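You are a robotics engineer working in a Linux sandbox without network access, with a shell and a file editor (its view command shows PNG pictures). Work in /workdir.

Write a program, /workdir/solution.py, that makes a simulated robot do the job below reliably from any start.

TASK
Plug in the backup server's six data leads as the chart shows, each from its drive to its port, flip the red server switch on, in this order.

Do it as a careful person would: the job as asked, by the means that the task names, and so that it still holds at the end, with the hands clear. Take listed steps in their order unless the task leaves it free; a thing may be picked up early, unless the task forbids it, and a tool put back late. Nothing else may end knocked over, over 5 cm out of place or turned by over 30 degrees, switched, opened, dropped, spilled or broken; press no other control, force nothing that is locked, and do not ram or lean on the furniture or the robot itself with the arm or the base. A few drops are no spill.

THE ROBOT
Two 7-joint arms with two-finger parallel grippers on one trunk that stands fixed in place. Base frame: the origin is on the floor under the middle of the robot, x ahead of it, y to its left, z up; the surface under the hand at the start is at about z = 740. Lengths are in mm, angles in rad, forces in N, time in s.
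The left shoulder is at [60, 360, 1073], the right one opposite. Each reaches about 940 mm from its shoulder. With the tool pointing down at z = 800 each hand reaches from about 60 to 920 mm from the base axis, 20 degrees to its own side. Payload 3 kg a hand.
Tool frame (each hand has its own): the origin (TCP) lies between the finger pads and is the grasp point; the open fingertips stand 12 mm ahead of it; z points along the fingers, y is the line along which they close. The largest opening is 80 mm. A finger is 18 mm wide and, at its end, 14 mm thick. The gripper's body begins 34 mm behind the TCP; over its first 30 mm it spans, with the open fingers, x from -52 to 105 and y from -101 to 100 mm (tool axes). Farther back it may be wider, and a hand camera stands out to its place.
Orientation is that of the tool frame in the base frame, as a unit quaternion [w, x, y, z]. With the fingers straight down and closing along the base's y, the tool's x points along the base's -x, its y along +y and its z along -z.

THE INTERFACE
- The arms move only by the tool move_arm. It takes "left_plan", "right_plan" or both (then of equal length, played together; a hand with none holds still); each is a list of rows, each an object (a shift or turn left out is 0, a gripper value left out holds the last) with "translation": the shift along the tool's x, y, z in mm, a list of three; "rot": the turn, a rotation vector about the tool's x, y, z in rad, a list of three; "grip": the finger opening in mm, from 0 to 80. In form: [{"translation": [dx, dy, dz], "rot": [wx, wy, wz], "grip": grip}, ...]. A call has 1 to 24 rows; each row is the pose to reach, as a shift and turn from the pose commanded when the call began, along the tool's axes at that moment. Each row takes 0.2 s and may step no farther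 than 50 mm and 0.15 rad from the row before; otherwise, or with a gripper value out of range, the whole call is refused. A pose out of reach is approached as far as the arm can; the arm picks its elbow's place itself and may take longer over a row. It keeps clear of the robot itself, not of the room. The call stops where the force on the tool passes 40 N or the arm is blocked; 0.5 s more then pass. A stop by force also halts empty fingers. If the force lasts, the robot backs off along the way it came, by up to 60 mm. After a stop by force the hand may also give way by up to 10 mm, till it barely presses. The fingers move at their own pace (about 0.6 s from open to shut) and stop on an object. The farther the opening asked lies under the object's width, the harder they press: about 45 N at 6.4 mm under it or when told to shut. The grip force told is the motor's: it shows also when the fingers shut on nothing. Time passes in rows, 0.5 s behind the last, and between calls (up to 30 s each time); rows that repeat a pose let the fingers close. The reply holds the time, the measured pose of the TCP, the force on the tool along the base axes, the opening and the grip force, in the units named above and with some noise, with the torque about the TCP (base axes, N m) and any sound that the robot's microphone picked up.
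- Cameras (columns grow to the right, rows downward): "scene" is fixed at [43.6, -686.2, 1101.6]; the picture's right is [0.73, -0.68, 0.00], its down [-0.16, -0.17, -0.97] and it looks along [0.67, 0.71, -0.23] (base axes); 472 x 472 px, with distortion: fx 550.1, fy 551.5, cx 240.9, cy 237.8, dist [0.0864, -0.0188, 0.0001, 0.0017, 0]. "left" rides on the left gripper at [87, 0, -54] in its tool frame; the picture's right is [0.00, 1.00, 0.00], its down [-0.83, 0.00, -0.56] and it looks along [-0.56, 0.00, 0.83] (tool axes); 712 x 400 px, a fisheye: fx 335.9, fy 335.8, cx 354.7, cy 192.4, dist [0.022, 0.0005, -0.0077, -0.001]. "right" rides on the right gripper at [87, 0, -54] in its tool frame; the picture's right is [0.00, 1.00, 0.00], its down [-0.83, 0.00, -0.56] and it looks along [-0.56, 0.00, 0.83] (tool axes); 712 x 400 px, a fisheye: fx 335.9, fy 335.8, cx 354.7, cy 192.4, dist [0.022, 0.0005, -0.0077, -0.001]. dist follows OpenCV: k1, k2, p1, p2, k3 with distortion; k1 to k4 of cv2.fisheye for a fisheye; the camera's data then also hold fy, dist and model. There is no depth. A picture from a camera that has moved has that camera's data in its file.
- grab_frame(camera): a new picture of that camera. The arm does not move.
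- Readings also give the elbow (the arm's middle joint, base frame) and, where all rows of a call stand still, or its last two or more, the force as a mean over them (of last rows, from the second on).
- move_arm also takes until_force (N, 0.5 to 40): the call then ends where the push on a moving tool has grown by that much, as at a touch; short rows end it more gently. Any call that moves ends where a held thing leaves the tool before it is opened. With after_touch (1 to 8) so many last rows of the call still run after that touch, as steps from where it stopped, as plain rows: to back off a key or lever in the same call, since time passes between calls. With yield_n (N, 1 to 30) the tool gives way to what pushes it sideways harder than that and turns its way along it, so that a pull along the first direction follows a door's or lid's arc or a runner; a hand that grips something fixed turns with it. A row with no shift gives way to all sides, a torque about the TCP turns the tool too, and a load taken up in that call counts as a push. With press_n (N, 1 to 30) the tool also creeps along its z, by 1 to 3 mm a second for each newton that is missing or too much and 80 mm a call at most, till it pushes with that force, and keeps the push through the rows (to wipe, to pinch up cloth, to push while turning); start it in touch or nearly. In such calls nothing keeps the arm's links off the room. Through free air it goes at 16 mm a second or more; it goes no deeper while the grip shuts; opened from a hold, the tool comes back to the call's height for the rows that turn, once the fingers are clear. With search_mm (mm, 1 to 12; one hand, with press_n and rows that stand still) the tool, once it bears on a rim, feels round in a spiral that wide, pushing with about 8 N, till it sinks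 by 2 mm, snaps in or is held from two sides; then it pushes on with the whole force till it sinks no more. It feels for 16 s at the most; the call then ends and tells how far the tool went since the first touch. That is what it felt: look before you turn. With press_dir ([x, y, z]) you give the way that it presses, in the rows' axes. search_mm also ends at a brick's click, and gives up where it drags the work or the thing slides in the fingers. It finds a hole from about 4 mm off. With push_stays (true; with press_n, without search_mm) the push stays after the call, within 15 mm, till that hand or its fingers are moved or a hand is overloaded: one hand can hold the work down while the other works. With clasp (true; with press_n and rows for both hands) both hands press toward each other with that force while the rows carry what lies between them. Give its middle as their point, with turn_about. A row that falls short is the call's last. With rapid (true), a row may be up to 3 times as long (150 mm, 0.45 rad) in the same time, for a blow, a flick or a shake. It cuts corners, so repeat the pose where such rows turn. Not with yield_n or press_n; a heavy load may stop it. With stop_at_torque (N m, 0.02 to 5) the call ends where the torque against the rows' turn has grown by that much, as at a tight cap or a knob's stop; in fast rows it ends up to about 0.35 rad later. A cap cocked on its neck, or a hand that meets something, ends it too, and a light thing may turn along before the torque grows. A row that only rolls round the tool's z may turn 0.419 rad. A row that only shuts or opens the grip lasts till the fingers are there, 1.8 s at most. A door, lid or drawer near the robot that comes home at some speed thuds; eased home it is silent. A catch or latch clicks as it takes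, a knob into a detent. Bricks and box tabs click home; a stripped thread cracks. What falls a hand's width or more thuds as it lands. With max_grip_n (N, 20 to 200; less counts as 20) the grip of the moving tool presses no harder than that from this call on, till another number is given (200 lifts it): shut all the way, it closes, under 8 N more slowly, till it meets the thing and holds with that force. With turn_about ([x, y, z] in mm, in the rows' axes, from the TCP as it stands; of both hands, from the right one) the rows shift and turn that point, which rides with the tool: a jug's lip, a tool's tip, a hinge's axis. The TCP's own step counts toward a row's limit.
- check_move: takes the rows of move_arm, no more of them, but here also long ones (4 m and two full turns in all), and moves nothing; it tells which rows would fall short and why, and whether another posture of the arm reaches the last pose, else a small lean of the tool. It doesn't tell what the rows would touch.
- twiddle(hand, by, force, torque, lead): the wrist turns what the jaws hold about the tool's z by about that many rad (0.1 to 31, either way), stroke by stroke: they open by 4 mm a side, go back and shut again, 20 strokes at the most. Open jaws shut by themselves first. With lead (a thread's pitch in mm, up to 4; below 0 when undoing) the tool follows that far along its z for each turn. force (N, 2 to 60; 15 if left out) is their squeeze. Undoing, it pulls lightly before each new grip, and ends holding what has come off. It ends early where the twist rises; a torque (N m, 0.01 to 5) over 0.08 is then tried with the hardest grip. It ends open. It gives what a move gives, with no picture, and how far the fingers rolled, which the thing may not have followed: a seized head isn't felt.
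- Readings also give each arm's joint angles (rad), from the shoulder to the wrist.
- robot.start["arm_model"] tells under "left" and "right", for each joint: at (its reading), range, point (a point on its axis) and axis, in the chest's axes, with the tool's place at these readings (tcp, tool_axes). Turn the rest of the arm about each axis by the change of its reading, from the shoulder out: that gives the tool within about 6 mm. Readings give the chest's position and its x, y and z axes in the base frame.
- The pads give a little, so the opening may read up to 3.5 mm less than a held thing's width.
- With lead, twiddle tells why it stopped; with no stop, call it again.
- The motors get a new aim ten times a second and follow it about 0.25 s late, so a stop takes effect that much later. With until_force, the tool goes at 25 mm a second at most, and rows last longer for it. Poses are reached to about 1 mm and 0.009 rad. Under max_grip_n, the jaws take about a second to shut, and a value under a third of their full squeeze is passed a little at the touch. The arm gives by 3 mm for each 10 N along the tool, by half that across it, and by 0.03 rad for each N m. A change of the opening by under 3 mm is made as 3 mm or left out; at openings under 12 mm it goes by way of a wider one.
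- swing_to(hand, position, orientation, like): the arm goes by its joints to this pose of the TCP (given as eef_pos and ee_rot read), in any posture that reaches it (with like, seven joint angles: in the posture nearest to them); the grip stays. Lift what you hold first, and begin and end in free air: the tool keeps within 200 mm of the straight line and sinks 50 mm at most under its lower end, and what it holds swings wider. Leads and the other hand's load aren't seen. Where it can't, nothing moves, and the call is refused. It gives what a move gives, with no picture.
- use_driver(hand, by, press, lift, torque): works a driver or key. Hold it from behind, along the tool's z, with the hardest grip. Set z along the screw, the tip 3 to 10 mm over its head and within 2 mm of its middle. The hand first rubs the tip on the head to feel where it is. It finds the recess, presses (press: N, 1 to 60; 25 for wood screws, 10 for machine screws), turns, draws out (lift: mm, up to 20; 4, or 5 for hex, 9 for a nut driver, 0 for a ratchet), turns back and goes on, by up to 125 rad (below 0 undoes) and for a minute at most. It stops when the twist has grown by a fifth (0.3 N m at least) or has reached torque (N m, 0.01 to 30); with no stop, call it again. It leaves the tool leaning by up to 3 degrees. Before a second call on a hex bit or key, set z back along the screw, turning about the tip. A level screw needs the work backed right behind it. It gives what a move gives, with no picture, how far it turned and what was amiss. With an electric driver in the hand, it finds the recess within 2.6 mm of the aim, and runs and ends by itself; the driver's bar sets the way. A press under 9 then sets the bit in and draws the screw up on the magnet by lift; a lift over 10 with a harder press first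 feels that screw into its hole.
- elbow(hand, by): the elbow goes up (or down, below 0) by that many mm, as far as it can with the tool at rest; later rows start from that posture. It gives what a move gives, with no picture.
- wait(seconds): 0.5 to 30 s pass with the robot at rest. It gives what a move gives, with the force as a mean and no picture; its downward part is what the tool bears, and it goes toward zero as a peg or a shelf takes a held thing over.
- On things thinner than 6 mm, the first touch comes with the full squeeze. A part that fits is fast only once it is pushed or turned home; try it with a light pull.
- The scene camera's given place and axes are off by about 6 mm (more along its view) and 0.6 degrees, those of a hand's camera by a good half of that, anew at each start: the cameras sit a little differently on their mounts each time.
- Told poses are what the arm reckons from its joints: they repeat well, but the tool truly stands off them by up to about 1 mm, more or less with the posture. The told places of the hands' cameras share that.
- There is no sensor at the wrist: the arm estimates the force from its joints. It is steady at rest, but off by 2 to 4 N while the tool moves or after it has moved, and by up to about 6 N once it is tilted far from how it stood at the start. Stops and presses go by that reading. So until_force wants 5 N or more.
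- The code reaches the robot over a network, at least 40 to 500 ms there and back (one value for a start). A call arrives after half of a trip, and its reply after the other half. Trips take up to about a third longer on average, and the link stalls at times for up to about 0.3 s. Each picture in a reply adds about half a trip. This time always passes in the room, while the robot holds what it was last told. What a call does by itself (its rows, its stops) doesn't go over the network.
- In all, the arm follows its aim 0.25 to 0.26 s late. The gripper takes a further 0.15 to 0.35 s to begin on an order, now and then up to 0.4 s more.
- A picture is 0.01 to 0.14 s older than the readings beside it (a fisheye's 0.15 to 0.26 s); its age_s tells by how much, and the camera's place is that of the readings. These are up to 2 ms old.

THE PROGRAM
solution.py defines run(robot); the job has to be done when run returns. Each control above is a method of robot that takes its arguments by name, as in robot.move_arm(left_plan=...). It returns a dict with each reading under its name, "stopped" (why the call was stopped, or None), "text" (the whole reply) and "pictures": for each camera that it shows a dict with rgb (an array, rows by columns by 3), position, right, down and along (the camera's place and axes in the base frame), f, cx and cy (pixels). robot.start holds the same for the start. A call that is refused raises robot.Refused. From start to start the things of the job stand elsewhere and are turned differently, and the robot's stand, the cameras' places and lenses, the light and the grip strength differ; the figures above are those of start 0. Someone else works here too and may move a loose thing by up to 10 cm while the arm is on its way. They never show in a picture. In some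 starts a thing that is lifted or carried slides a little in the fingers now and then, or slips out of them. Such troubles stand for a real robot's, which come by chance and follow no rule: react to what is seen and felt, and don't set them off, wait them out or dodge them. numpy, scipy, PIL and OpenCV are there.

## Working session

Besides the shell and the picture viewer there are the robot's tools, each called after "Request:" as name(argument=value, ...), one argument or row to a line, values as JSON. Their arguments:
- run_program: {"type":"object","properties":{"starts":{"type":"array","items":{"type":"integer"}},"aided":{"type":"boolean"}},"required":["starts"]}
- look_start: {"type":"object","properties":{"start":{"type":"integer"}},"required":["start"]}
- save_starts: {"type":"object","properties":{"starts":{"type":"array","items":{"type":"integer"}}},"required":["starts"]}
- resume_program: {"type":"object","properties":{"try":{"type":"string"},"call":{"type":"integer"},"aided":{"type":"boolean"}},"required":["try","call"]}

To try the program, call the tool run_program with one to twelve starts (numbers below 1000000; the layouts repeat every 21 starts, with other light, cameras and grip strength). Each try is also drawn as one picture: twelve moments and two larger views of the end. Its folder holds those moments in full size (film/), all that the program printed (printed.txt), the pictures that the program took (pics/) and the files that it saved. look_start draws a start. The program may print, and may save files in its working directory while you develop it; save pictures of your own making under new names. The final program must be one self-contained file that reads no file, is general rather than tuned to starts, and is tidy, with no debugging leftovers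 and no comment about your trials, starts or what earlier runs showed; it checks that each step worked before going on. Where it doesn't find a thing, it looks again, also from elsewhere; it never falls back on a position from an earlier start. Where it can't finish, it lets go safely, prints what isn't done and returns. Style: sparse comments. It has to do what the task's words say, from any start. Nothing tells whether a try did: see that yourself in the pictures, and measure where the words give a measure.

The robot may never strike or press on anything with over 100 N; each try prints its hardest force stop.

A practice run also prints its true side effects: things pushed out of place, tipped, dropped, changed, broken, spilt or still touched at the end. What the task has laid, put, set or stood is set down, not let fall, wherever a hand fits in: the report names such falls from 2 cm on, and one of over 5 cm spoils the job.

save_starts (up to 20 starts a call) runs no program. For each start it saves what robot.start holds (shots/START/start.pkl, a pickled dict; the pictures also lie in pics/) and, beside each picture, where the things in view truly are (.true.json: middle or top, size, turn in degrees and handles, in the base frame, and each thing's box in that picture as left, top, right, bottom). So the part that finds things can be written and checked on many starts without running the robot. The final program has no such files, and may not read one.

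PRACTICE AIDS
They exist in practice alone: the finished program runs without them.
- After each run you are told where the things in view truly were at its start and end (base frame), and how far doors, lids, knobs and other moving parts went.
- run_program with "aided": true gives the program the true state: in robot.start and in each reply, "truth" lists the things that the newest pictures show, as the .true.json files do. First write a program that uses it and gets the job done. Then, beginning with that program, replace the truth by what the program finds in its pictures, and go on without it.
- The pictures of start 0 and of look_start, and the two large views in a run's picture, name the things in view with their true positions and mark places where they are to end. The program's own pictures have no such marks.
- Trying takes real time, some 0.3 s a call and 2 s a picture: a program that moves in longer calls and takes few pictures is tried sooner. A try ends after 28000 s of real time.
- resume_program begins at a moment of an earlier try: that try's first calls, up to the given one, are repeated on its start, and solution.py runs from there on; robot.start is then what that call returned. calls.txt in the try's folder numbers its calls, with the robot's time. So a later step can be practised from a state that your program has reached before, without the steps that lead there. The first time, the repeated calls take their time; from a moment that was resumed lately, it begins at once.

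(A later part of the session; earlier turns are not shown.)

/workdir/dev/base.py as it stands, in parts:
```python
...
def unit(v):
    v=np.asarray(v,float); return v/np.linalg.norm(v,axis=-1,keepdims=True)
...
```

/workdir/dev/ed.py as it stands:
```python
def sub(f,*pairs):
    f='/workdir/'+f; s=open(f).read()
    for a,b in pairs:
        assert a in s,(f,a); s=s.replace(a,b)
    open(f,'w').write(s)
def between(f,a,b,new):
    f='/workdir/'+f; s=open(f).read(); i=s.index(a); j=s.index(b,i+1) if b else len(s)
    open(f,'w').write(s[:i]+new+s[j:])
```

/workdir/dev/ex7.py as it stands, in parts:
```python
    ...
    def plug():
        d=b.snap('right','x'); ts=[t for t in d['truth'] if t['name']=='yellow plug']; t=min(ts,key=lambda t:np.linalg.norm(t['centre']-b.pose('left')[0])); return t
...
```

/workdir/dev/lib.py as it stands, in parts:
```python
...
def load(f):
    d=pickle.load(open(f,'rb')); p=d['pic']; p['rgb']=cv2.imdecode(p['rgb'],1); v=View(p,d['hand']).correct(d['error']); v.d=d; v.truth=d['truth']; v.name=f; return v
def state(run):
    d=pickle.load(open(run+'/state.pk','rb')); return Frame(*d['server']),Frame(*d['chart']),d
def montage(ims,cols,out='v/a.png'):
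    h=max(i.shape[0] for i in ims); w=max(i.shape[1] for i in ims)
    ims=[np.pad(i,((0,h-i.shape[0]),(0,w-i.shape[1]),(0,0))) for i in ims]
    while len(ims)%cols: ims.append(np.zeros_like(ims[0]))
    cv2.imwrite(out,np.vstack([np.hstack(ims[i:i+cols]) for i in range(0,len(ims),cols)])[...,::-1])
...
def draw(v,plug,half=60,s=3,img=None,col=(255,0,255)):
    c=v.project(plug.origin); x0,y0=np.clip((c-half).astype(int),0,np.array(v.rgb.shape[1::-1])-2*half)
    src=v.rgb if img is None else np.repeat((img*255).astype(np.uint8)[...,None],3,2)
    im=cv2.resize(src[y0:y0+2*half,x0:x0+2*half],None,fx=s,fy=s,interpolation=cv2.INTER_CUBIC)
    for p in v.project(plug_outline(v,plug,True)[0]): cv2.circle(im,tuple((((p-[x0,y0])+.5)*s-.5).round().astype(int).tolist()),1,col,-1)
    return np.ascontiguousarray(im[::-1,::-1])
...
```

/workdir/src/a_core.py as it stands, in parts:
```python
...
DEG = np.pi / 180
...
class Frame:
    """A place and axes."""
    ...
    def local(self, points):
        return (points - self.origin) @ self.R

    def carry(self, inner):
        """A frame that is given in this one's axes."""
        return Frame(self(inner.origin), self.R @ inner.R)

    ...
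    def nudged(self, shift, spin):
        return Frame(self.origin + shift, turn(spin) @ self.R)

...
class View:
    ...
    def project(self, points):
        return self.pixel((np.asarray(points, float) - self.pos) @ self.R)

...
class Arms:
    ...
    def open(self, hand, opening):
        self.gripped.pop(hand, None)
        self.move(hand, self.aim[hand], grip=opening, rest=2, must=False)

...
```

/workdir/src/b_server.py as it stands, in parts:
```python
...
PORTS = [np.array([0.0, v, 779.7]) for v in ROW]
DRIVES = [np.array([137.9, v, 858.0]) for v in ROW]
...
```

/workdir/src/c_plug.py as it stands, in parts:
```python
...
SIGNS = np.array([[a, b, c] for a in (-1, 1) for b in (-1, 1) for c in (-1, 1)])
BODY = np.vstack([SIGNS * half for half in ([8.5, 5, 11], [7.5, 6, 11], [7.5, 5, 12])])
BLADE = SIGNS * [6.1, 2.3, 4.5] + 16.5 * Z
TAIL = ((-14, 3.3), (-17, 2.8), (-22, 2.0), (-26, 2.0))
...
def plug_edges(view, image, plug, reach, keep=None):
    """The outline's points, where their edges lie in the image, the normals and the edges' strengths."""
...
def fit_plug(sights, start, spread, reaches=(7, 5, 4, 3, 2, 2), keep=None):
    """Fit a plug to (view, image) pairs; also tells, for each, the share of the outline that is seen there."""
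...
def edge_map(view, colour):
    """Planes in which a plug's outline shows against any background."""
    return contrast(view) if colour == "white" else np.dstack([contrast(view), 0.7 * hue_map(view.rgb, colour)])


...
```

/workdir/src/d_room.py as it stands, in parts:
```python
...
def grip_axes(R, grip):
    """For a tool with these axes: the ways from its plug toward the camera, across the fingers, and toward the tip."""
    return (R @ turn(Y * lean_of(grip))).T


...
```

```bash
cd /workdir && cat > dev/t6.py <<'E'
exec(open('/workdir/dev/lib.py').read())
for run in sys.argv[1:]:
    server,chart,st=state(run); print(run, server.origin, server.yaw/DEG)
    fs=sorted(glob.glob(run+'/*.pk')); fs=[f for f in fs if 'state' not in f]
    for f,g in zip(fs,fs[1:]):
        if 'leave' not in g: continue
        d=pickle.load(open(g,'rb')); e=pickle.load(open(f,'rb')); h=d['hand']; c=d['colour']
        row=[r for r in st['rows'] if r[0]==c][0]; isd=(h=='left')==(row[1]<3)
        sock=DRIVES[row[1]] if isd else PORTS[row[2]]
        held=Frame(*d['held'][h]); tool=Frame(*e['poses'][h]); plug=tool.carry(held); ax=grip_axes(tool.R,held)
        ts=[t for t in e['truth'] if t['name']==c+' plug']; us=[t for t in d['truth'] if t['name']==c+' plug']
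        if not ts or not us: print(c,'no truth'); continue
        t=min(ts,key=lambda t:np.linalg.norm(t['centre']-plug.origin)); u=min(us,key=lambda t:np.linalg.norm(t['centre']-server(sock)))
        print(f"{c:7s}{h[0]} {'D' if isd else 'P'} w{e['widths'][h]} inhand err(near,y,axis)",(ax@(plug(0.5*Z)-t['centre'])).round(1),' socket err',(ax@(server(sock+12.5*Z)-u['centre'])).round(1),'off',(grip_axes(np.eye(3),held)@held.origin).round(1),'tilt',t['tilt'])
E
python3 dev/t6.py runs/024_start0 runs/024_start17 runs/024_start8
```

```text
runs/024_start0 [637.84  33.81  -0.2 ] -0.6550344188691392
green  l D w16.2 inhand err(near,y,axis) [-3.2 -0.2  0.9]  socket err [-0.8 -0.  -0.3] off [-7.7  0.5  6.1] tilt 0
green  r P w11.9 inhand err(near,y,axis) [-0.8  0.5  0.4]  socket err [ 0.  -0.2 -0. ] off [-5.8  0.   6.8] tilt 2
yellow l D w16.2 inhand err(near,y,axis) [-2.8  0.4  0.6]  socket err [-0.8 -0.6 -0.3] off [-5.9  0.5  7. ] tilt 0
yellow r P w11.2 inhand err(near,y,axis) [-0.3  0.3  0.3]  socket err [ 0.4 -0.2 -0. ] off [-8.8 -0.   6.6] tilt 0
red    l D w16.2 inhand err(near,y,axis) [-3.4  0.   1.2]  socket err [ 0.2 -1.1 -0.3] off [-6.4  0.5  6.2] tilt 1
red    r P w11.9 inhand err(near,y,axis) [-2.3  0.8  1. ]  socket err [-0.5  0.8 -0. ] off [-6.5  0.   7.2] tilt 1
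blue   r D w16.2 inhand err(near,y,axis) [-2.6  0.5  0.5]  socket err [-0.2  0.5 -0.3] off [-5.6  0.   6.6] tilt 0
blue   l P w11.9 inhand err(near,y,axis) [-3.4  0.1  1.2]  socket err [ 0.3 -0.2 -0. ] off [-4.6  0.5  7.4] tilt 1
white  r D w17.2 inhand err(near,y,axis) [-2.3  1.1  1.3]  socket err [-0.2 -0.  -0.3] off [-1.3  0.1  6.5] tilt 1
white  l P w11.9 inhand err(near,y,axis) [ 0.5 -0.3 -1.8]  socket err [ 0.9 -0.2 -0. ] off [-1.5  0.7  5.1] tilt 0
purple no truth
purple no truth
runs/024_start17 [621.88 -57.63  -0.19] 6.1162177722163245
green  l D w16.4 inhand err(near,y,axis) [-1.3 -0.3  1.8]  socket err [-1.  -0.3 -0.3] off [-6.7 -0.6  7.3] tilt 1
green  r P w12.1 inhand err(near,y,axis) [-1.8 -0.5  1.4]  socket err [-0.2 -0.2 -0. ] off [-6.1 -0.4  7.9] tilt 1
yellow l D w16.2 inhand err(near,y,axis) [-1.3 -0.4  0.8]  socket err [-0.2 -0.4 -0.3] off [-5.9 -0.7  7.7] tilt 3
yellow r P w12.1 inhand err(near,y,axis) [-1.8  0.2  0.8]  socket err [ 0.  -0.5 -0. ] off [-5.2 -0.3  8.1] tilt 1
red    l D w16.2 inhand err(near,y,axis) [-2.2 -0.7 -0.1]  socket err [-0.5  0.3 -0.3] off [-8.1 -0.7  7.2] tilt 2
red    r P w11.2 inhand err(near,y,axis) [ 0.5 -0.8  0.8]  socket err [-0.5 -0.  -0. ] off [-9.2 -0.3  9.5] tilt 1
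blue   r D w16.2 inhand err(near,y,axis) [-3.7 -0.7  1.1]  socket err [-0.2 -0.1 -0.3] off [-8.4 -0.4  9.5] tilt 13
blue   l P w12.1 inhand err(near,y,axis) [-0.8  0.1  1.1]  socket err [-0.5 -0.1 -0. ] off [-5.3 -0.3  8. ] tilt 1
white  r D w16.4 inhand err(near,y,axis) [0.  0.  1.1]  socket err [ 0.6 -0.3 -0.3] off [-4.1 -0.2  7.5] tilt 1
white  l P w12.1 inhand err(near,y,axis) [-3.6 -0.1  1.1]  socket err [ 0.3 -0.7 -0. ] off [-0.8 -0.6  9.1] tilt 3
purple no truth
purple no truth
runs/024_start8 [487.03  64.15   0.38] 3.0374975614900412
green  l D w16.2 inhand err(near,y,axis) [-2.3  0.4 -0.4]  socket err [ 0.4  0.7 -0.9] off [-6.6  0.4  5.8] tilt 2
green  r P w12.0 inhand err(near,y,axis) [-1.9 -0.3  0.7]  socket err [-0.7 -0.  -0.6] off [-4.8  0.   6.4] tilt 1
yellow l D w17.1 inhand err(near,y,axis) [-1.5  0.8 -0.2]  socket err [ 0.3  0.6 -0.9] off [-4.4  0.5  6.2] tilt 0
yellow r P w12.0 inhand err(near,y,axis) [-0.5 -0.5  2. ]  socket err [-0.1  0.2 -0.6] off [-5.2  0.1  7.3] tilt 1
red    l D w16.2 inhand err(near,y,axis) [-0.2  1.1  0.7]  socket err [ 0.3  0.4 -0.9] off [-5.7  0.7  6.9] tilt 1
red    r P w11.2 inhand err(near,y,axis) [-0.2  0.   1. ]  socket err [ 0.1  0.1 -0.6] off [-8.2 -0.   7.7] tilt 3
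blue   r D w16.2 inhand err(near,y,axis) [-2.2 -0.3 -0.1]  socket err [-0.5  0.2 -0.9] off [-6.   0.1  6.2] tilt 1
blue   l P w12.0 inhand err(near,y,axis) [-3.3  0.7  0.5]  socket err [-0.3  0.3 -0.6] off [-8.3  0.4  6.5] tilt 1
white  r D w17.1 inhand err(near,y,axis) [-3.8  0.3 -1.6]  socket err [ 0.5 -0.9 -0.9] off [-3.   0.2  4.7] tilt 3
white  l P w11.2 inhand err(near,y,axis) [0.4 0.5 1.5]  socket err [-1.   0.1 -0.6] off [-8.2  0.6  7.6] tilt 4
purple r D w16.2 inhand err(near,y,axis) [201.6 -68.8 130.1]  socket err [202.8 -67.7 158.5] off [-5.6  0.1  6.3] tilt 52
purple no truth
```

```bash
cd /workdir && cat > dev/t7.py <<'E'
exec(open('/workdir/dev/lib.py').read())
for run in sys.argv[1:]:
    server,chart,st=state(run); print(run)
    fs=sorted(glob.glob(run+'/*.pk')); fs=[f for f in fs if 'state' not in f]; ds=[pickle.load(open(f,'rb')) for f in fs]
    line=''
    for i,(f,d,n) in enumerate(zip(fs,ds,ds[1:])):
        if 'inspect' not in f: continue
        h=d['hand']; c=d['colour']; tool=Frame(*d['poses'][h]); ts=[t for t in d['truth'] if t['name']==c+' plug']
        if not ts or c=='purple': continue
        first='between' in fs[i-1]
        def err(held):
            held=Frame(*held); plug=tool.carry(held); t=min(ts,key=lambda t:np.linalg.norm(t['centre']-plug.origin)); ax=grip_axes(tool.R,held)
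            return (ax@(plug(0.5*Z)-t['centre'])).round(1),round(np.arccos(np.clip(-plug.R[2,2],-1,1))/DEG),t['tilt']
        if first: print(f.split('/')[-1][:6],'w',d['widths'][h],'before',*err(d['held'][h]),' after',*err(n['held'][h]))
E
python3 dev/t7.py runs/024_start0 runs/024_start17 runs/024_start8
```

```text
runs/024_start0
024r_g w 11.9 before [-2.2  0.7  0.3] 3 3  after [-2.   0.4  0.8] 3 3
033l_g w 16.2 before [-2.5 -0.7 -0. ] 15 14  after [-3.1 -0.2 -0.4] 14 14
054l_g w 16.2 before [-1.7  0.9 -1. ] 13 13  after [-2.1  0.9 -1.3] 13 13
075l_y w 16.5 before [-2.2  0.1  0.5] 2 2  after [-2.5 -0.1  0.1] 2 2
096r_y w 11.2 before [-0.7  1.   0.3] 13 14  after [-0.4  0.1 -0.3] 14 14
115r_r w 11.9 before [-2.4 -0.1 -0.1] 2 2  after [-2.4  0.3 -0.3] 1 2
124l_r w 16.2 before [-2.2 -0.7 -0.8] 16 15  after [-2.6  0.2 -0.8] 16 15
141l_b w 11.9 before [-3.8 -0.5  0.7] 3 4  after [-3.7  0.4  0.6] 3 4
150r_b w 16.2 before [-2.1  0.5  0.8] 13 13  after [-1.9  0.9  0.6] 13 13
172r_w w 17.2 before [-2.3  0.9  1.4] 3 3  after [-2.7  0.3  1. ] 3 3
190l_w w 11.2 before [-1.4  1.1 -4.7] 14 15  after [-2.3 -0.1  0.4] 15 15
197l_w w 11.9 before [-0.9 -1.3  0.2] 13 14  after [-2.   0.   0.7] 13 14
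runs/024_start17
027r_g w 12.1 before [-1.9  0.3  0.8] 2 3  after [-1.8  0.1  1.1] 2 3
038l_g w 16.4 before [-0.9  0.1  0.8] 15 14  after [-2.  -0.6  0.9] 15 14
057l_y w 16.4 before [-1.8  0.3  1.5] 3 2  after [-2.3 -0.4  1.4] 3 2
066r_y w 12.1 before [-0.6 -0.3 -0.2] 12 13  after [-0.6  0.   0.9] 12 13
087r_r w 11.2 before [ 0.3 -0.8  0.7] 9 9  after [ 0.  -0.6  1. ] 9 9
099l_r w 16.2 before [-1.5 -0.5  0.3] 15 14  after [-2.5 -0.3  0.2] 15 14
115l_b w 12.1 before [-0.6  0.1  1.4] 3 3  after [-1.7 -0.5  0.8] 3 3
125r_b w 16.2 before [-4.4 -4.3 -0.8] 4 17  after [-4.7 -0.2  1. ] 9 17
147r_w w 16.6 before [0.  0.1 1.1] 5 4  after [-0.7  0.1  1. ] 5 4
160l_w w 12.1 before [-3.3  0.2  0.4] 14 14  after [-4.2 -0.3  0.4] 14 14
runs/024_start8
027r_g w 12.0 before [-1.4 -0.5  0.3] 2 2  after [-1.5 -0.1 -0.7] 2 2
036l_g w 16.2 before [-3.  -1.3  1. ] 16 14  after [-3.   0.6 -0. ] 16 14
056l_y w 17.1 before [-0.6  1.   0.6] 2 3  after [-2.   1.1 -0.7] 3 3
081r_y w 16.2 before [7.6 0.1 1.4] 11 15  after [8.  0.1 3.2] 10 15
090r_y w 12.0 before [-1.5  0.1 -0.1] 10 10  after [-1.5  0.3 -1.2] 10 10
106r_r w 11.2 before [-1.7 -0.9  0.1] 3 2  after [-2.1 -0.1 -0.9] 3 2
118l_r w 16.2 before [-2.8 -0.3 -0.6] 13 12  after [-2.7  1.  -1.2] 13 12
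134l_b w 12.0 before [-2.5  0.2  0.2] 3 3  after [-2.4  0.6 -0.7] 3 3
149r_b w 16.2 before [-1.1 -0.9 -0.4] 14 14  after [-1.5 -0.7 -1.5] 14 14
166r_w w 17.1 before [-8.1 -0.2 -0.3] 6 2  after [-7.1 -0.4 -1.2] 6 2
175l_w w 11.2 before [ 0.5  2.4 -0.4] 19 18  after [0.7 1.2 0.3] 19 18
```

```bash
cd /workdir && for s in 0 17; do grep -E "^   # (HANG|AROUND|HELD)" runs/024_start$s/log.txt | awk '/AROUND/{if(p!="")print p; print; p=""; next} /HANG/{p=$0}' | cut -c1-100; done
```

```text
   # HANG 21 [ 5.  2. -4.] d[-1.   1.6 -0.9] yaw-1 tilt3/3
   # AROUND 23 moved [-1.4  0.1  0.1] d[-1.6  2.7 -0.4] yaw1 tilt3/3
   # HANG 30 [-4.  1. -1.] d[ 0.3 -1.4 -0.4] yaw2 tilt15/14
   # AROUND 32 moved [-2.  -0.  -0.4] d[-0.4 -3.1  0.6] yaw1 tilt15/14
   # HANG 51 [ 2. -0.  0.] d[ 0.5 -1.6 -0.3] yaw4 tilt14/13
   # AROUND 53 moved [-1.6  0.2 -0.7] d[ 0.6 -2.6  1.3] yaw4 tilt13/13
   # HANG 72 [ 0.  1. -0.] d[ 0.2 -0.8 -0.9] yaw0 tilt2/2
   # AROUND 74 moved [-0.3  0.3 -0.1] d[-0.2 -1.9 -0.4] yaw-3 tilt2/2
   # HANG 93 [-2.  3.  0.] d[-0.1  0.8 -1.4] yaw0 tilt14/14
   # AROUND 95 moved [-3.1  0.5 -0.7] d[-1.1  1.2 -0.5] yaw0 tilt13/14
   # HANG 112 [-5.  3. -1.] d[-0.5  1.  -1. ] yaw1 tilt2/2
   # AROUND 114 moved [-1.7 -0.  -0.8] d[-0.6  2.4  0.1] yaw0 tilt2/2
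   # HANG 121 [-2.  1. -2.] d[-1.7 -2.4 -1.3] yaw6 tilt16/15
   # AROUND 123 moved [-2.   0.3 -1. ] d[-0.5 -2.5  1.3] yaw-1 tilt16/15
   # HANG 137 [ 5. -1. -1.] d[ 0.2 -0.5 -1.4] yaw2 tilt3/3
   # AROUND 139 moved [-4.6 -0.  -0.3] d[-1.9 -4.8 -0.9] yaw1 tilt3/3
   # AROUND 140 moved [ 0.3 -0.4 -0. ] d[-1.1 -4.3 -0.9] yaw0 tilt3/3
   # HANG 147 [-6.  2. -0.] d[-0.9  1.1 -0.8] yaw3 tilt13/13
   # AROUND 149 moved [-0.9 -0.1 -0.2] d[-1.2  1.8 -0.3] yaw1 tilt13/13
   # HANG 169 [-1.  2. -2.] d[-1.4  5.3 -2.5] yaw-2 tilt4/3
   # AROUND 171 moved [ 4.   0.8 -1. ] d[-0.7  1.9 -1.3] yaw-3 tilt3/2
   # HANG 187 [-1. -9.  2.] d[ 0.5 -0.6 -0.6] yaw2 tilt14/14
   # AROUND 189 moved [4.7 1.1 1.1] d[4.  0.2 0. ] yaw7 tilt14/14
   # HANG 193 [-2. -4. -1.] d[ 0.1 -1.1 -0.8] yaw2 tilt14/14
   # AROUND 195 moved [-6.8 -0.  -0.4] d[-3.1 -6.6  0.2] yaw-1 tilt14/14
   # AROUND 196 moved [ 4.7 -0.8 -0.5] d[-0.4 -1.1  0.5] yaw-3 tilt13/14
   # HANG 210 [-2. -2. -0.] no truth
   # AROUND 212 moved [-1.7 -0.2 -0.2] no truth
   # HANG 222 [-3.  4. -2.] no truth
   # AROUND 224 moved [0.1 1.  0.1] no truth
   # HANG 24 [ 3.  1. -1.] d[-0.2  0.3 -1.3] yaw0 tilt4/3
   # AROUND 26 moved [-1.5  0.1 -0.2] d[-0.4  1.7 -1. ] yaw1 tilt2/3
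   # HANG 35 [-5.  3. -2.] d[ 0.3  0.2 -1.1] yaw3 tilt16/14
   # AROUND 37 moved [-1.3  0.  -0. ] d[-0.1 -1.  -0.7] yaw2 tilt15/14
   # HANG 54 [-2. -3. -1.] d[-0.1 -0.7 -1.7] yaw3 tilt3/2
   # AROUND 56 moved [-1.1  0.2 -0.1] d[-0.5 -1.9 -1.5] yaw4 tilt3/2
   # HANG 63 [ 3.  2. -2.] d[-0.8  0.9 -0.8] yaw-1 tilt12/12
   # AROUND 65 moved [ 0.  -0.3  0.1] d[-0.4  0.9 -0.6] yaw-1 tilt12/12
   # HANG 82 [-4. -0. -0.] d[-0.8  0.8 -0.5] yaw-0 tilt8/9
   # AROUND 84 moved [-4.9 -0.7  0.2] d[-0.6  2.5 -1.2] yaw2 tilt9/9
   # AROUND 85 moved [-3.5 -0.3  0.2] d[-0.9  1.7 -0.9] yaw2 tilt9/9
   # AROUND 86 moved [-3.6 -0.4  0.2] d[-0.1  0.1 -0.6] yaw3 tilt9/9
   # HANG 96 [-2. -1. -1.] d[ 0.2  0.2 -1.2] yaw5 tilt16/14
   # AROUND 98 moved [-1.7 -1.  -0.2] d[ 0.  -1.3  0.1] yaw5 tilt15/14
   # HANG 112 [ 3. -0. -1.] d[ 0.  -0.1 -1.1] yaw3 tilt3/3
   # AROUND 114 moved [-0.5  0.1  0.1] d[-0.1 -0.6 -1.3] yaw1 tilt3/3
   # HANG 121 [-12.   3.  -1.] d[-5.8  4.6 -0.9] yaw1 tilt9/13
   # AROUND 123 moved [-4.  -4.2  0.4] d[-2.1  4.6 -0.5] yaw2 tilt9/13
   # AROUND 124 moved [-2.5 -4.4  0.7] d[-1.1  3.7 -0.5] yaw2 tilt4/14
   # HANG 144 [ 9.  7. -5.] d[ 1.4 -0.8  0.2] yaw2 tilt5/3
   # AROUND 146 moved [ 0.9 -0.1 -0. ] d[-0.   0.1 -1.1] yaw-5 tilt5/3
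   # HANG 156 [-6. -9. -3.] d[-0.6 -5.8 -2.6] yaw-1 tilt16/14
   # AROUND 158 moved [-3.9 -1.5 -3.4] d[-4.8 -6.8  1.4] yaw-3 tilt15/14
   # AROUND 159 moved [ 4.5 -1.2  1.3] d[-2.7 -2.8 -0.4] yaw-4 tilt14/14
   # HANG 173 [ 5.  0. -0.] no truth
   # AROUND 175 moved [-5.  -1.3 -0.4] no truth
   # AROUND 176 moved [2.7 0.6 0.6] no truth
   # HANG 183 [-3. -1. -1.] no truth
   # AROUND 185 moved [-0.6 -0.6 -0.4] no truth
```

```bash
cd /workdir && cat > dev/t8.py <<'E'
exec(open('/workdir/dev/lib.py').read())
ims=[]
for f in sys.argv[1:]:
    f=glob.glob(f+'*')[0]; v=load(f); k=int(f.split('/')[-1][:3]); n=pickle.load(open(glob.glob(f[:f.rindex('/')]+f'/{k+1:03d}*')[0],'rb'))
    h=v.hand; tool=Frame(*v.d['poses'][h]); plug=tool.carry(Frame(*n['held'][h]))
    ims.append(draw(v,plug,75,4))
montage(ims,3)
E
python3 dev/t8.py runs/024_start0/{023,032,074,114,149,171}
```

```text
(no output)
```

View /workdir/v/a.png

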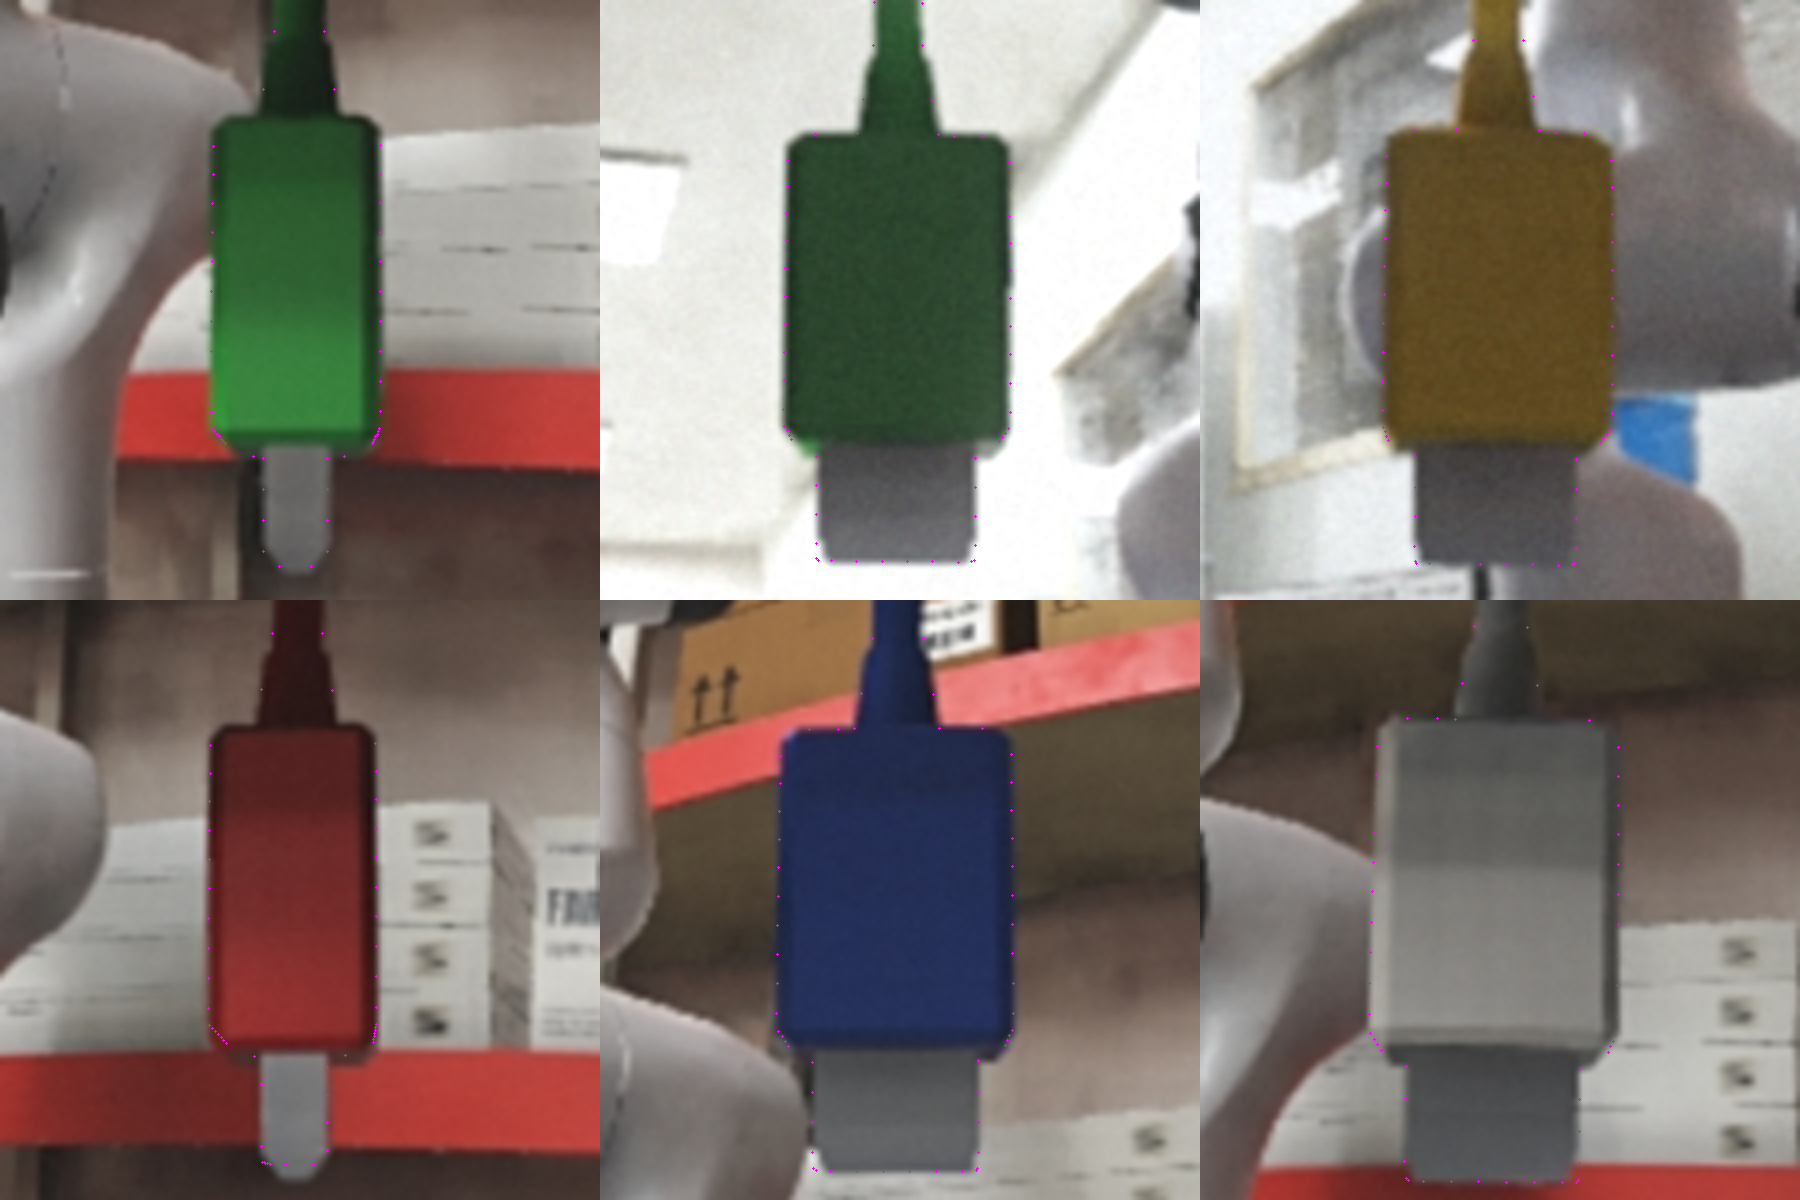

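```bash
cd /workdir && cat > dev/t9.py <<'E'
exec(open('/workdir/dev/lib.py').read())
import collections
G=collections.defaultdict(list)
for f in sorted(glob.glob('runs/024*/*between*.pk')):
    v=load(f); c=v.d['colour']
    if c in('purple','white'): continue
    k=int(f.split('/')[-1][:3]); g=glob.glob(f[:f.rindex('/')]+f'/{k+1:03d}*')[0]
    if 'inspect' not in g: continue
    n=pickle.load(open(g,'rb')); h=v.hand; tool=Frame(*v.d['poses'][h]); plug=tool.carry(Frame(*n['held'][h])); wide=n['wide'][h]
    t=min([t for t in v.truth if t['name']==c+' plug'],key=lambda t:np.linalg.norm(t['centre']-plug.origin))
    ray=unit(plug.origin-v.pos); e=(t['centre']-plug(0.5*Z))@ray
    if abs(e)>5: continue
    plug=plug.nudged(e*ray,0*Z); im=edge_map(v,c)
    P,uv,N,S=plug_edges(v,im,plug,3); mis=((uv-v.project(P))*N).sum(1)*np.linalg.norm(plug.origin-v.pos)/v.f[0]
    L=plug.local(P); ax=unit(v.project(plug(Z))-v.project(plug.origin)); al=N@ax
    for name,m in dict(bodyside=(abs(L[:,2])<11)&(abs(al)<.3),top=(al<-.9)&(L[:,2]<-10)&(L[:,2]>-13),bottom=(al>.9)&(L[:,2]<12.1),bladeside=(L[:,2]>12.5)&(L[:,2]<18.5)&(abs(al)<.3),bladeend=(L[:,2]>18.5)&(abs(al)<.3),tip=(L[:,2]>20)&(al>.9),tail=L[:,2]<-13).items():
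        m=m&(S>.3)
        if m.any(): G[wide,name].append(np.median(mis[m]))
for k in sorted(G): print(k,len(G[k]),np.mean(G[k]).round(2),np.std(G[k]).round(2))
E
python3 dev/t9.py
```

```text
(False, 'bladeend') 12 -0.58 0.24
(False, 'bladeside') 12 -0.02 0.09
(False, 'bodyside') 12 -0.07 0.08
(False, 'bottom') 12 -0.09 0.14
(False, 'tail') 12 -0.03 0.08
(False, 'tip') 12 -0.36 0.18
(True, 'bladeend') 13 -0.42 0.16
(True, 'bladeside') 13 -0.11 0.07
(True, 'bodyside') 13 -0.15 0.08
(True, 'bottom') 8 -0.2 0.22
(True, 'tail') 13 -0.07 0.1
(True, 'tip') 13 -0.28 0.2
(True, 'top') 13 -0.18 0.2
```

```bash
cd /workdir && python3 - <<'E'
exec(open('dev/ed.py').read())
sub('src/c_plug.py',("([8.5, 5, 11], [7.5, 6, 11], [7.5, 5, 12])","([8.4, 4.7, 10.7], [7.2, 5.95, 10.7], [7.2, 4.7, 11.9])"),
("BLADE = SIGNS * [6.1, 2.3, 4.5] + 16.5 * Z","BLADE = np.vstack([SIGNS * [6, 2.25, 3.5] + 15.5 * Z, SIGNS[1::2] * [5.1, 1.3, 20.9]])"))
E
python3 dev/t9.py
cat > dev/t10.py <<'E'
exec(open('/workdir/dev/lib.py').read())
import collections
G=collections.defaultdict(list)
for f in sorted(glob.glob('runs/024*/*between*.pk')):
    v=load(f); c=v.d['colour']
    if c in('purple',): continue
    k=int(f.split('/')[-1][:3]); g=glob.glob(f[:f.rindex('/')]+f'/{k+1:03d}*')[0]
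    if 'inspect' not in g: continue
    n=pickle.load(open(g,'rb')); h=v.hand; tool=Frame(*v.d['poses'][h]); held=Frame(*n['held'][h]); plug=tool.carry(held); wide=n['wide'][h]
    t=min([t for t in v.truth if t['name']==c+' plug'],key=lambda t:np.linalg.norm(t['centre']-plug.origin))
    im=edge_map(v,c); ax=grip_axes(tool.R,held)
    p2=fit_plug([(v,im)],plug,[4,4,4,.02,.02,.02],(3,2,2))[0]
    print(f[5:20],c,wide,ax@(plug(0.5*Z)-t['centre']),ax@(p2(0.5*Z)-t['centre']))
    G[c=='white',wide].append(ax@(p2(0.5*Z)-t['centre']))
for k in G: print(k,np.median(G[k],0),np.std(G[k],0))
E
python3 dev/t10.py
```

```text
(False, 'bladeend') 1 -0.02 0.0
(False, 'bladeside') 12 0.04 0.06
(False, 'bodyside') 12 -0.02 0.08
(False, 'bottom') 12 0.01 0.14
(False, 'tail') 12 -0.03 0.08
(False, 'tip') 12 0.09 0.24
(True, 'bladeend') 2 -0.07 0.09
(True, 'bladeside') 13 -0.03 0.07
(True, 'bodyside') 13 -0.03 0.08
(True, 'bottom') 3 -0.22 0.28
(True, 'tail') 13 -0.08 0.08
(True, 'tip') 13 -0.13 0.2
(True, 'top') 13 -0.02 0.16
024_start0/023r green False [-3.11  0.21  0.31] [-1.81  0.17  0.62]
024_start0/032l green True [-3.12  0.52  0.18] [-1.61  0.54  0.51]
024_start0/053l green True [-2.61  1.16 -0.69] [-1.14  1.17 -0.3 ]
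024_start0/074l yellow True [-1.65  1.    0.5 ] [-0.3   1.03  0.82]
024_start0/095r yellow False [-1.57  0.59  0.4 ] [-0.91  0.57  1.21]
024_start0/114r red False [-2.44 -0.12 -0.07] [-0.83 -0.12  1.06]
024_start0/123l red True [-2.72  0.55 -0.59] [-1.14  0.6  -0.13]
024_start0/140l blue False [-4.39  0.92  0.79] [-2.28  0.93  1.17]
024_start0/149r blue True [-2.03  0.37  0.77] [-0.45  0.3   1.15]
024_start0/171r white True [-1.92 -0.02  1.39] [-0.33 -0.05  1.74]
024_start0/189l white False [ 1.75  3.46 -0.89] [ 6.16  3.54 -0.42]
024_start0/196l white False [-1.2   0.35 -0.41] [0.14 0.37 0.26]
024_start17/026 green False [-1.79  0.15  0.99] [-1.53  0.16  1.16]
024_start17/037 green True [-0.8   0.23  0.9 ] [0.51 0.23 1.21]
024_start17/056 yellow True [-1.85  0.33  1.53] [-0.56  0.33  1.8 ]
024_start17/065 yellow False [-1.02  0.02  0.61] [0.04 0.01 0.9 ]
024_start17/086 red False [-0.12  0.13  0.58] [1.32 0.08 0.81]
024_start17/098 red True [-1.17  0.5   0.19] [0.23 0.48 0.54]
024_start17/114 blue False [-0.63  0.07  1.35] [0.36 0.07 1.67]
024_start17/124 blue True [-3.82 -0.42  0.61] [-1.91 -0.56  0.9 ]
024_start17/146 white True [0.03 0.03 1.08] [1.72 0.09 1.39]
024_start17/159 white False [-3.85 -0.55  0.39] [-1.36 -0.54  1.02]
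024_start8/026r green False [-1.43 -0.55  0.27] [-0.09 -0.56  0.57]
024_start8/035l green True [-2.3   0.55  0.77] [-0.94  0.59  1.11]
024_start8/055l yellow True [-2.11  0.63 -0.07] [-0.64  0.75  0.26]
024_start8/080r yellow False [ 5.32 -2.09  1.74] [ 9.87 -2.04  2.43]
024_start8/089r yellow False [-1.87 -1.24 -0.37] [-0.21 -1.25 -0.1 ]
024_start8/105r red False [-1.72 -0.91  0.11] [-0.11 -0.94  0.41]
024_start8/117l red True [-2.19  0.68  0.27] [-0.75  0.68  0.64]
024_start8/133l blue False [-1.87  0.99  0.23] [-0.56  1.04  0.56]
024_start8/148r blue True [-1.16 -0.92 -0.37] [ 0.56 -0.98  0.11]
024_start8/165r white True [-7.95 -1.21 -0.24] [-6.25 -1.17  0.14]
024_start8/174l white False [-0.9   3.75  0.18] [0.78 3.7  0.5 ]
(False, False) [-0.21  0.07  0.9 ] [2.92 0.83 0.6 ]
(False, True) [-0.64  0.54  0.64] [0.73 0.56 0.57]
(True, True) [-0.33 -0.05  1.39] [3.38 0.56 0.69]
(True, False) [0.46 1.95 0.38] [2.84 1.88 0.52]
```

```bash
cd /workdir && for s in 0 17 8; do echo == $s; grep -E "^   # (HANG|TWIST|LEAD|SETBACK|HELD)" runs/024_start$s/log.txt | awk '/HANG/{sub(/ *# HANG/,"");printf "%s",$0;next} /TWIST/{print "  -> "$3;next} /HELD/{if(!h)print "      held",$4,$(NF-8),$(NF-7),$(NF-6);h=0;next} {print}' | grep -v "held" | cut -c1-100; done
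```

```text
== 0
   # LEAD ('green', 2, 0) [True, False]
 18 [ 9.  1. -2.] d[-0.5  1.3 -1.4] yaw1 tilt2/2  -> -75
 21 [ 5.  2. -4.] d[-1.   1.6 -0.9] yaw-1 tilt3/3  -> 0
 27 [-8. -1.  2.] d[ 0.4  0.5 -0.6] yaw-8 tilt12/14  -> -125
 30 [-4.  1. -1.] d[ 0.3 -1.4 -0.4] yaw2 tilt15/14  -> 0
   # SETBACK to_drive the plug slipped out of the left hand
 36 [ -5. -23. -79.] d[-0.2 -0.6  0.2] yaw29 tilt17/14  -> 0
 39 [-3.  5. -1.] d[ 0.  -0.6 -1.5] yaw-6 tilt13/14  -> -130
   # SETBACK catch a move ended early: out of reach
 42 [-2.  3. -0.] d[ 0.5 -0.7 -1. ] yaw6 tilt15/13  -> -35
 45 [-2.  3.  0.] d[ 0.9 -0.8 -0.3] yaw7 tilt15/13  -> 145
 48 [-0.  2. -0.] d[ 0.  -1.4 -0.8] yaw-7 tilt13/13  -> -130
 51 [ 2. -0.  0.] d[ 0.5 -1.6 -0.3] yaw4 tilt14/13  -> 0
   # LEAD ('yellow', 1, 3) [True, False]
 66 [-8. -1. -1.] d[-0.1 -1.4 -1.5] yaw4 tilt3/2  -> -45
 72 [ 0.  1. -0.] d[ 0.2 -0.8 -0.9] yaw0 tilt2/2  -> 0
 78 [ 9.  0. -0.] d[-0.4  0.5  1.1] yaw-1 tilt14/13  -> -85
 81 [ 8.  2. -3.] d[-0.7  1.5 -0.8] yaw0 tilt14/13  -> 90
 84 [ 2. -0. -0.] d[-1.2  1.1 -0.9] yaw-1 tilt14/13  -> -90
 87 [ 2. -0. -0.] d[-1.1  0.9 -0.7] yaw0 tilt14/13  -> 85
   # SETBACK catch the yellow plug would not hang to suit
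 90 [ 2.  0. -0.] d[-1.3  1.2 -0.7] yaw-2 tilt15/13  -> -90
 93 [-2.  3.  0.] d[-0.1  0.8 -1.4] yaw0 tilt14/14  -> 0
   # LEAD ('red', 0, 1) [True, False]
 106 [10.  3.  2.] d[-0.8  2.5 -1.3] yaw-2 tilt3/2  -> -75
 109 [10.  3.  2.] d[-0.6  1.6 -1.5] yaw-1 tilt3/3  -> -75
   # SETBACK catch a move ended early: out of reach
 112 [-5.  3. -1.] d[-0.5  1.  -1. ] yaw1 tilt2/2  -> 0
 118 [-7. -1.  2.] d[ 0.2  0.1 -1.5] yaw-9 tilt16/16  -> -130
 121 [-2.  1. -2.] d[-1.7 -2.4 -1.3] yaw6 tilt16/15  -> 0
   # LEAD ('blue', 3, 5) [True, False]
 134 [ 8.  3. -1.] d[ 0.5  1.4 -0.6] yaw1 tilt2/2  -> 70
 137 [ 5. -1. -1.] d[ 0.2 -0.5 -1.4] yaw2 tilt3/3  -> 0
 144 [-12.   4.   3.] d[-0.7  1.3 -1.5] yaw2 tilt11/13  -> 130
 147 [-6.  2. -0.] d[-0.9  1.1 -0.8] yaw3 tilt13/13  -> 0
   # LEAD ('white', 4, 2) [True, False]
   # SETBACK pick the white plug was not taken
 166 [ 9.  6. -4.] d[ 1.7 -0.2 -0.4] yaw-0 tilt5/3  -> 20
 169 [-1.  2. -2.] d[-1.4  5.3 -2.5] yaw-2 tilt4/3  -> 0
 178 [ -2. -13.  -0.] d[ 2.4  0.8 -0.7] yaw-4 tilt17/14  -> 50
 181 [ -5. -11.  -3.] d[-0.9 -8.4 -4.3] yaw5 tilt17/14  -> -185
 184 [ -7. -13.   3.] d[-4.4 -4.4  0.4] yaw12 tilt43/14  -> 175
 187 [-1. -9.  2.] d[ 0.5 -0.6 -0.6] yaw2 tilt14/14  -> 0
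 193 [-2. -4. -1.] d[ 0.1 -1.1 -0.8] yaw2 tilt14/14  -> 0
   # LEAD ('purple', 5, 4) [True, False]
 207 [-5.  4. -0.] no truth  -> 30
 210 [-2. -2. -0.] no truth  -> 0
 216 [4. 6. 4.] no truth  -> 85
 222 [-3.  4. -2.] no truth  -> 0
== 17
   # LEAD ('green', 2, 0) [True, False]
 18 [ 8. -2.  1.] d[-0.1 -0.2 -1.2] yaw-1 tilt2/2  -> -70
 21 [ 8. -1.  1.] d[-0.3  1.  -1.4] yaw1 tilt2/2  -> -70
   # SETBACK catch a move ended early: out of reach
 24 [ 3.  1. -1.] d[-0.2  0.3 -1.3] yaw0 tilt4/3  -> 0
 30 [-10.   1.   2.] d[ 0.5 -0.8 -1.6] yaw-4 tilt13/15  -> -130
   # SETBACK hanging a move ended early: out of reach
 35 [-5.  3. -2.] d[ 0.3  0.2 -1.1] yaw3 tilt16/14  -> 0
   # LEAD ('yellow', 1, 3) [True, False]
 48 [ 8.  6. -0.] d[ 0.9  0.9 -0.9] yaw3 tilt2/2  -> -25
 54 [-2. -3. -1.] d[-0.1 -0.7 -1.7] yaw3 tilt3/2  -> 0
 60 [-5. -5. -2.] d[-0.6  1.6 -1.2] yaw1 tilt13/12  -> -50
 63 [ 3.  2. -2.] d[-0.8  0.9 -0.8] yaw-1 tilt12/12  -> 0
   # LEAD ('red', 0, 1) [True, False]
   # SETBACK pick the red plug was not taken
 79 [-7.  2.  2.] d[-0.1  1.5 -1.3] yaw0 tilt10/9  -> -35
 82 [-4. -0. -0.] d[-0.8  0.8 -0.5] yaw-0 tilt8/9  -> 0
 90 [ 9. -7.  5.] d[ 0.6  0.2 -1.1] yaw-1 tilt15/14  -> -70
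 96 [-2. -1. -1.] d[ 0.2  0.2 -1.2] yaw5 tilt16/14  -> 0
   # LEAD ('blue', 3, 5) [True, False]
 109 [ 8. -1. -2.] d[-0.1 -0.4 -0.6] yaw-2 tilt3/3  -> 70
 112 [ 3. -0. -1.] d[ 0.  -0.1 -1.1] yaw3 tilt3/3  -> 0
 118 [-11.   0.   0.] d[-0.8  1.1 -1.1] yaw4 tilt13/13  -> 130
 121 [-12.   3.  -1.] d[-5.8  4.6 -0.9] yaw1 tilt9/13  -> 0
   # LEAD ('white', 4, 2) [True, False]
   # SETBACK pick the white plug was not taken
   # SETBACK pick the white plug was not taken
 144 [ 9.  7. -5.] d[ 1.4 -0.8  0.2] yaw2 tilt5/3  -> 0
 153 [-5. -9. -2.] d[3.5 2.8 0.6] yaw5 tilt17/15  -> 30
 156 [-6. -9. -3.] d[-0.6 -5.8 -2.6] yaw-1 tilt16/14  -> 0
   # LEAD ('purple', 5, 4) [True, False]
 170 [ 7.  4. -0.] no truth  -> 70
 173 [ 5.  0. -0.] no truth  -> 0
 180 [-8.  2.  2.] no truth  -> 130
 183 [-3. -1. -1.] no truth  -> 0
== 8
   # LEAD ('green', 2, 0) [True, False]
 18 [10.  1. -2.] d[ 1.1  1.6 -0. ] yaw-1 tilt3/2  -> -70
 21 [10.  1. -1.] d[1.  1.8 0. ] yaw1 tilt3/2  -> -70
   # SETBACK catch a move ended early: out of reach
 24 [-0.  7. -0.] d[ 0.7  2.6 -0.7] yaw2 tilt3/2  -> 0
 30 [-9. -4.  1.] d[ 0.4 -1.7 -1.6] yaw-2 tilt12/14  -> -135
 33 [-3. -1. -0.] d[ 0.6 -0.7 -0.7] yaw4 tilt16/15  -> 0
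   # LEAD ('yellow', 1, 3) [True, False]
   # SETBACK pick the yellow plug was not taken
 50 [-6. -2. -4.] d[ 0.2 -0.7  0.5] yaw1 tilt4/3  -> -35
 53 [-2. -2. -1.] d[-1.2 -3.  -0.9] yaw-1 tilt3/3  -> 0
 59 [ 8.  3. -2.] d[ 0.7  1.8 -0.3] yaw-1 tilt12/10  -> -85
 62 [ 7.  3. -2.] d[ 0.6  1.7 -0.2] yaw-2 tilt12/10  -> 100
 65 [ 7.  3. -2.] d[ 0.4  2.2 -0.5] yaw0 tilt11/10  -> -85
 68 [ 7.  3. -2.] d[ 0.4  2.3 -0.4] yaw1 tilt11/10  -> -85
   # SETBACK catch a move ended early: out of reach
 71 [ 1. 15.  2.] d[ 1.6  1.7 -0. ] yaw-1 tilt11/11  -> 50
 74 [ 5. -2.  2.] d[ 4.8 -1.   2.7] yaw75 tilt8/11  -> 105
 77 [ 0.  1. -1.] d[ 0.5  1.9 -0.4] yaw-0 tilt11/11  -> 0
 84 [ 2. -0. -3.] d[ 0.3  1.9 -0.9] yaw-6 tilt11/11  -> 80
 87 [ 5. -1.  1.] d[0.7 2.2 0. ] yaw-0 tilt10/11  -> 0
   # LEAD ('red', 0, 1) [True, False]
 100 [-6. -1.  2.] d[ 0.5  2.  -0.4] yaw-1 tilt4/2  -> -55
 103 [-1.  1.  0.] d[ 1.1  1.  -0. ] yaw0 tilt3/2  -> 0
 109 [10. -5.  4.] d[ 0.6 -1.1 -0.5] yaw2 tilt13/12  -> -95
 115 [-2.  2. -2.] d[ 1.2 -1.  -0.5] yaw5 tilt13/12  -> 0
   # LEAD ('blue', 3, 5) [True, False]
 128 [9. 2. 1.] d[ 0.8 -0.2 -0.3] yaw-1 tilt3/2  -> 70
 131 [ 6. -2. -2.] d[ 0.9 -0.8 -0.2] yaw2 tilt3/3  -> 0
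 137 [-9.  2.  1.] d[ 0.8  2.5 -0.6] yaw2 tilt13/14  -> 130
 140 [-10.   9.  -3.] d[-6.5 11.1 -1. ] yaw44 tilt20/14  -> -220
 143 [-2. 14.  3.] d[1.8 1.3 0.1] yaw-2 tilt14/14  -> 225
 146 [-0.  3. -1.] d[ 0.7  1.6 -0.2] yaw3 tilt14/14  -> 0
   # LEAD ('white', 4, 2) [True, False]
 162 [11.  5.  1.] d[2.3 0.5 0.5] yaw-0 tilt6/3  -> 0
 172 [ -2. -12.   1.] d[3. 1. 2.] yaw19 tilt19/17  -> 0
   # SETBACK insert the white plug did not go in
   # LEAD ('purple', 5, 4) [True, False]
 188 [-5. -2.  0.] d[ 0.7 -0.8 -0.1] yaw5 tilt5/3  -> 50
 191 [-5. -2.  0.] d[ 0.7 -0.9 -0.2] yaw4 tilt5/3  -> 50
   # SETBACK catch a move ended early: out of reach
 194 [ 0.  1. -1.] d[ 0.3 -1.8 -0.6] yaw-3 tilt2/2  -> 0
 202 [11.  6.  3.] no truth  -> 90
 205 [ 0. -4. -5.] d[  64.3    6.6 -311.5] yaw23 tilt14/52  -> 0
```

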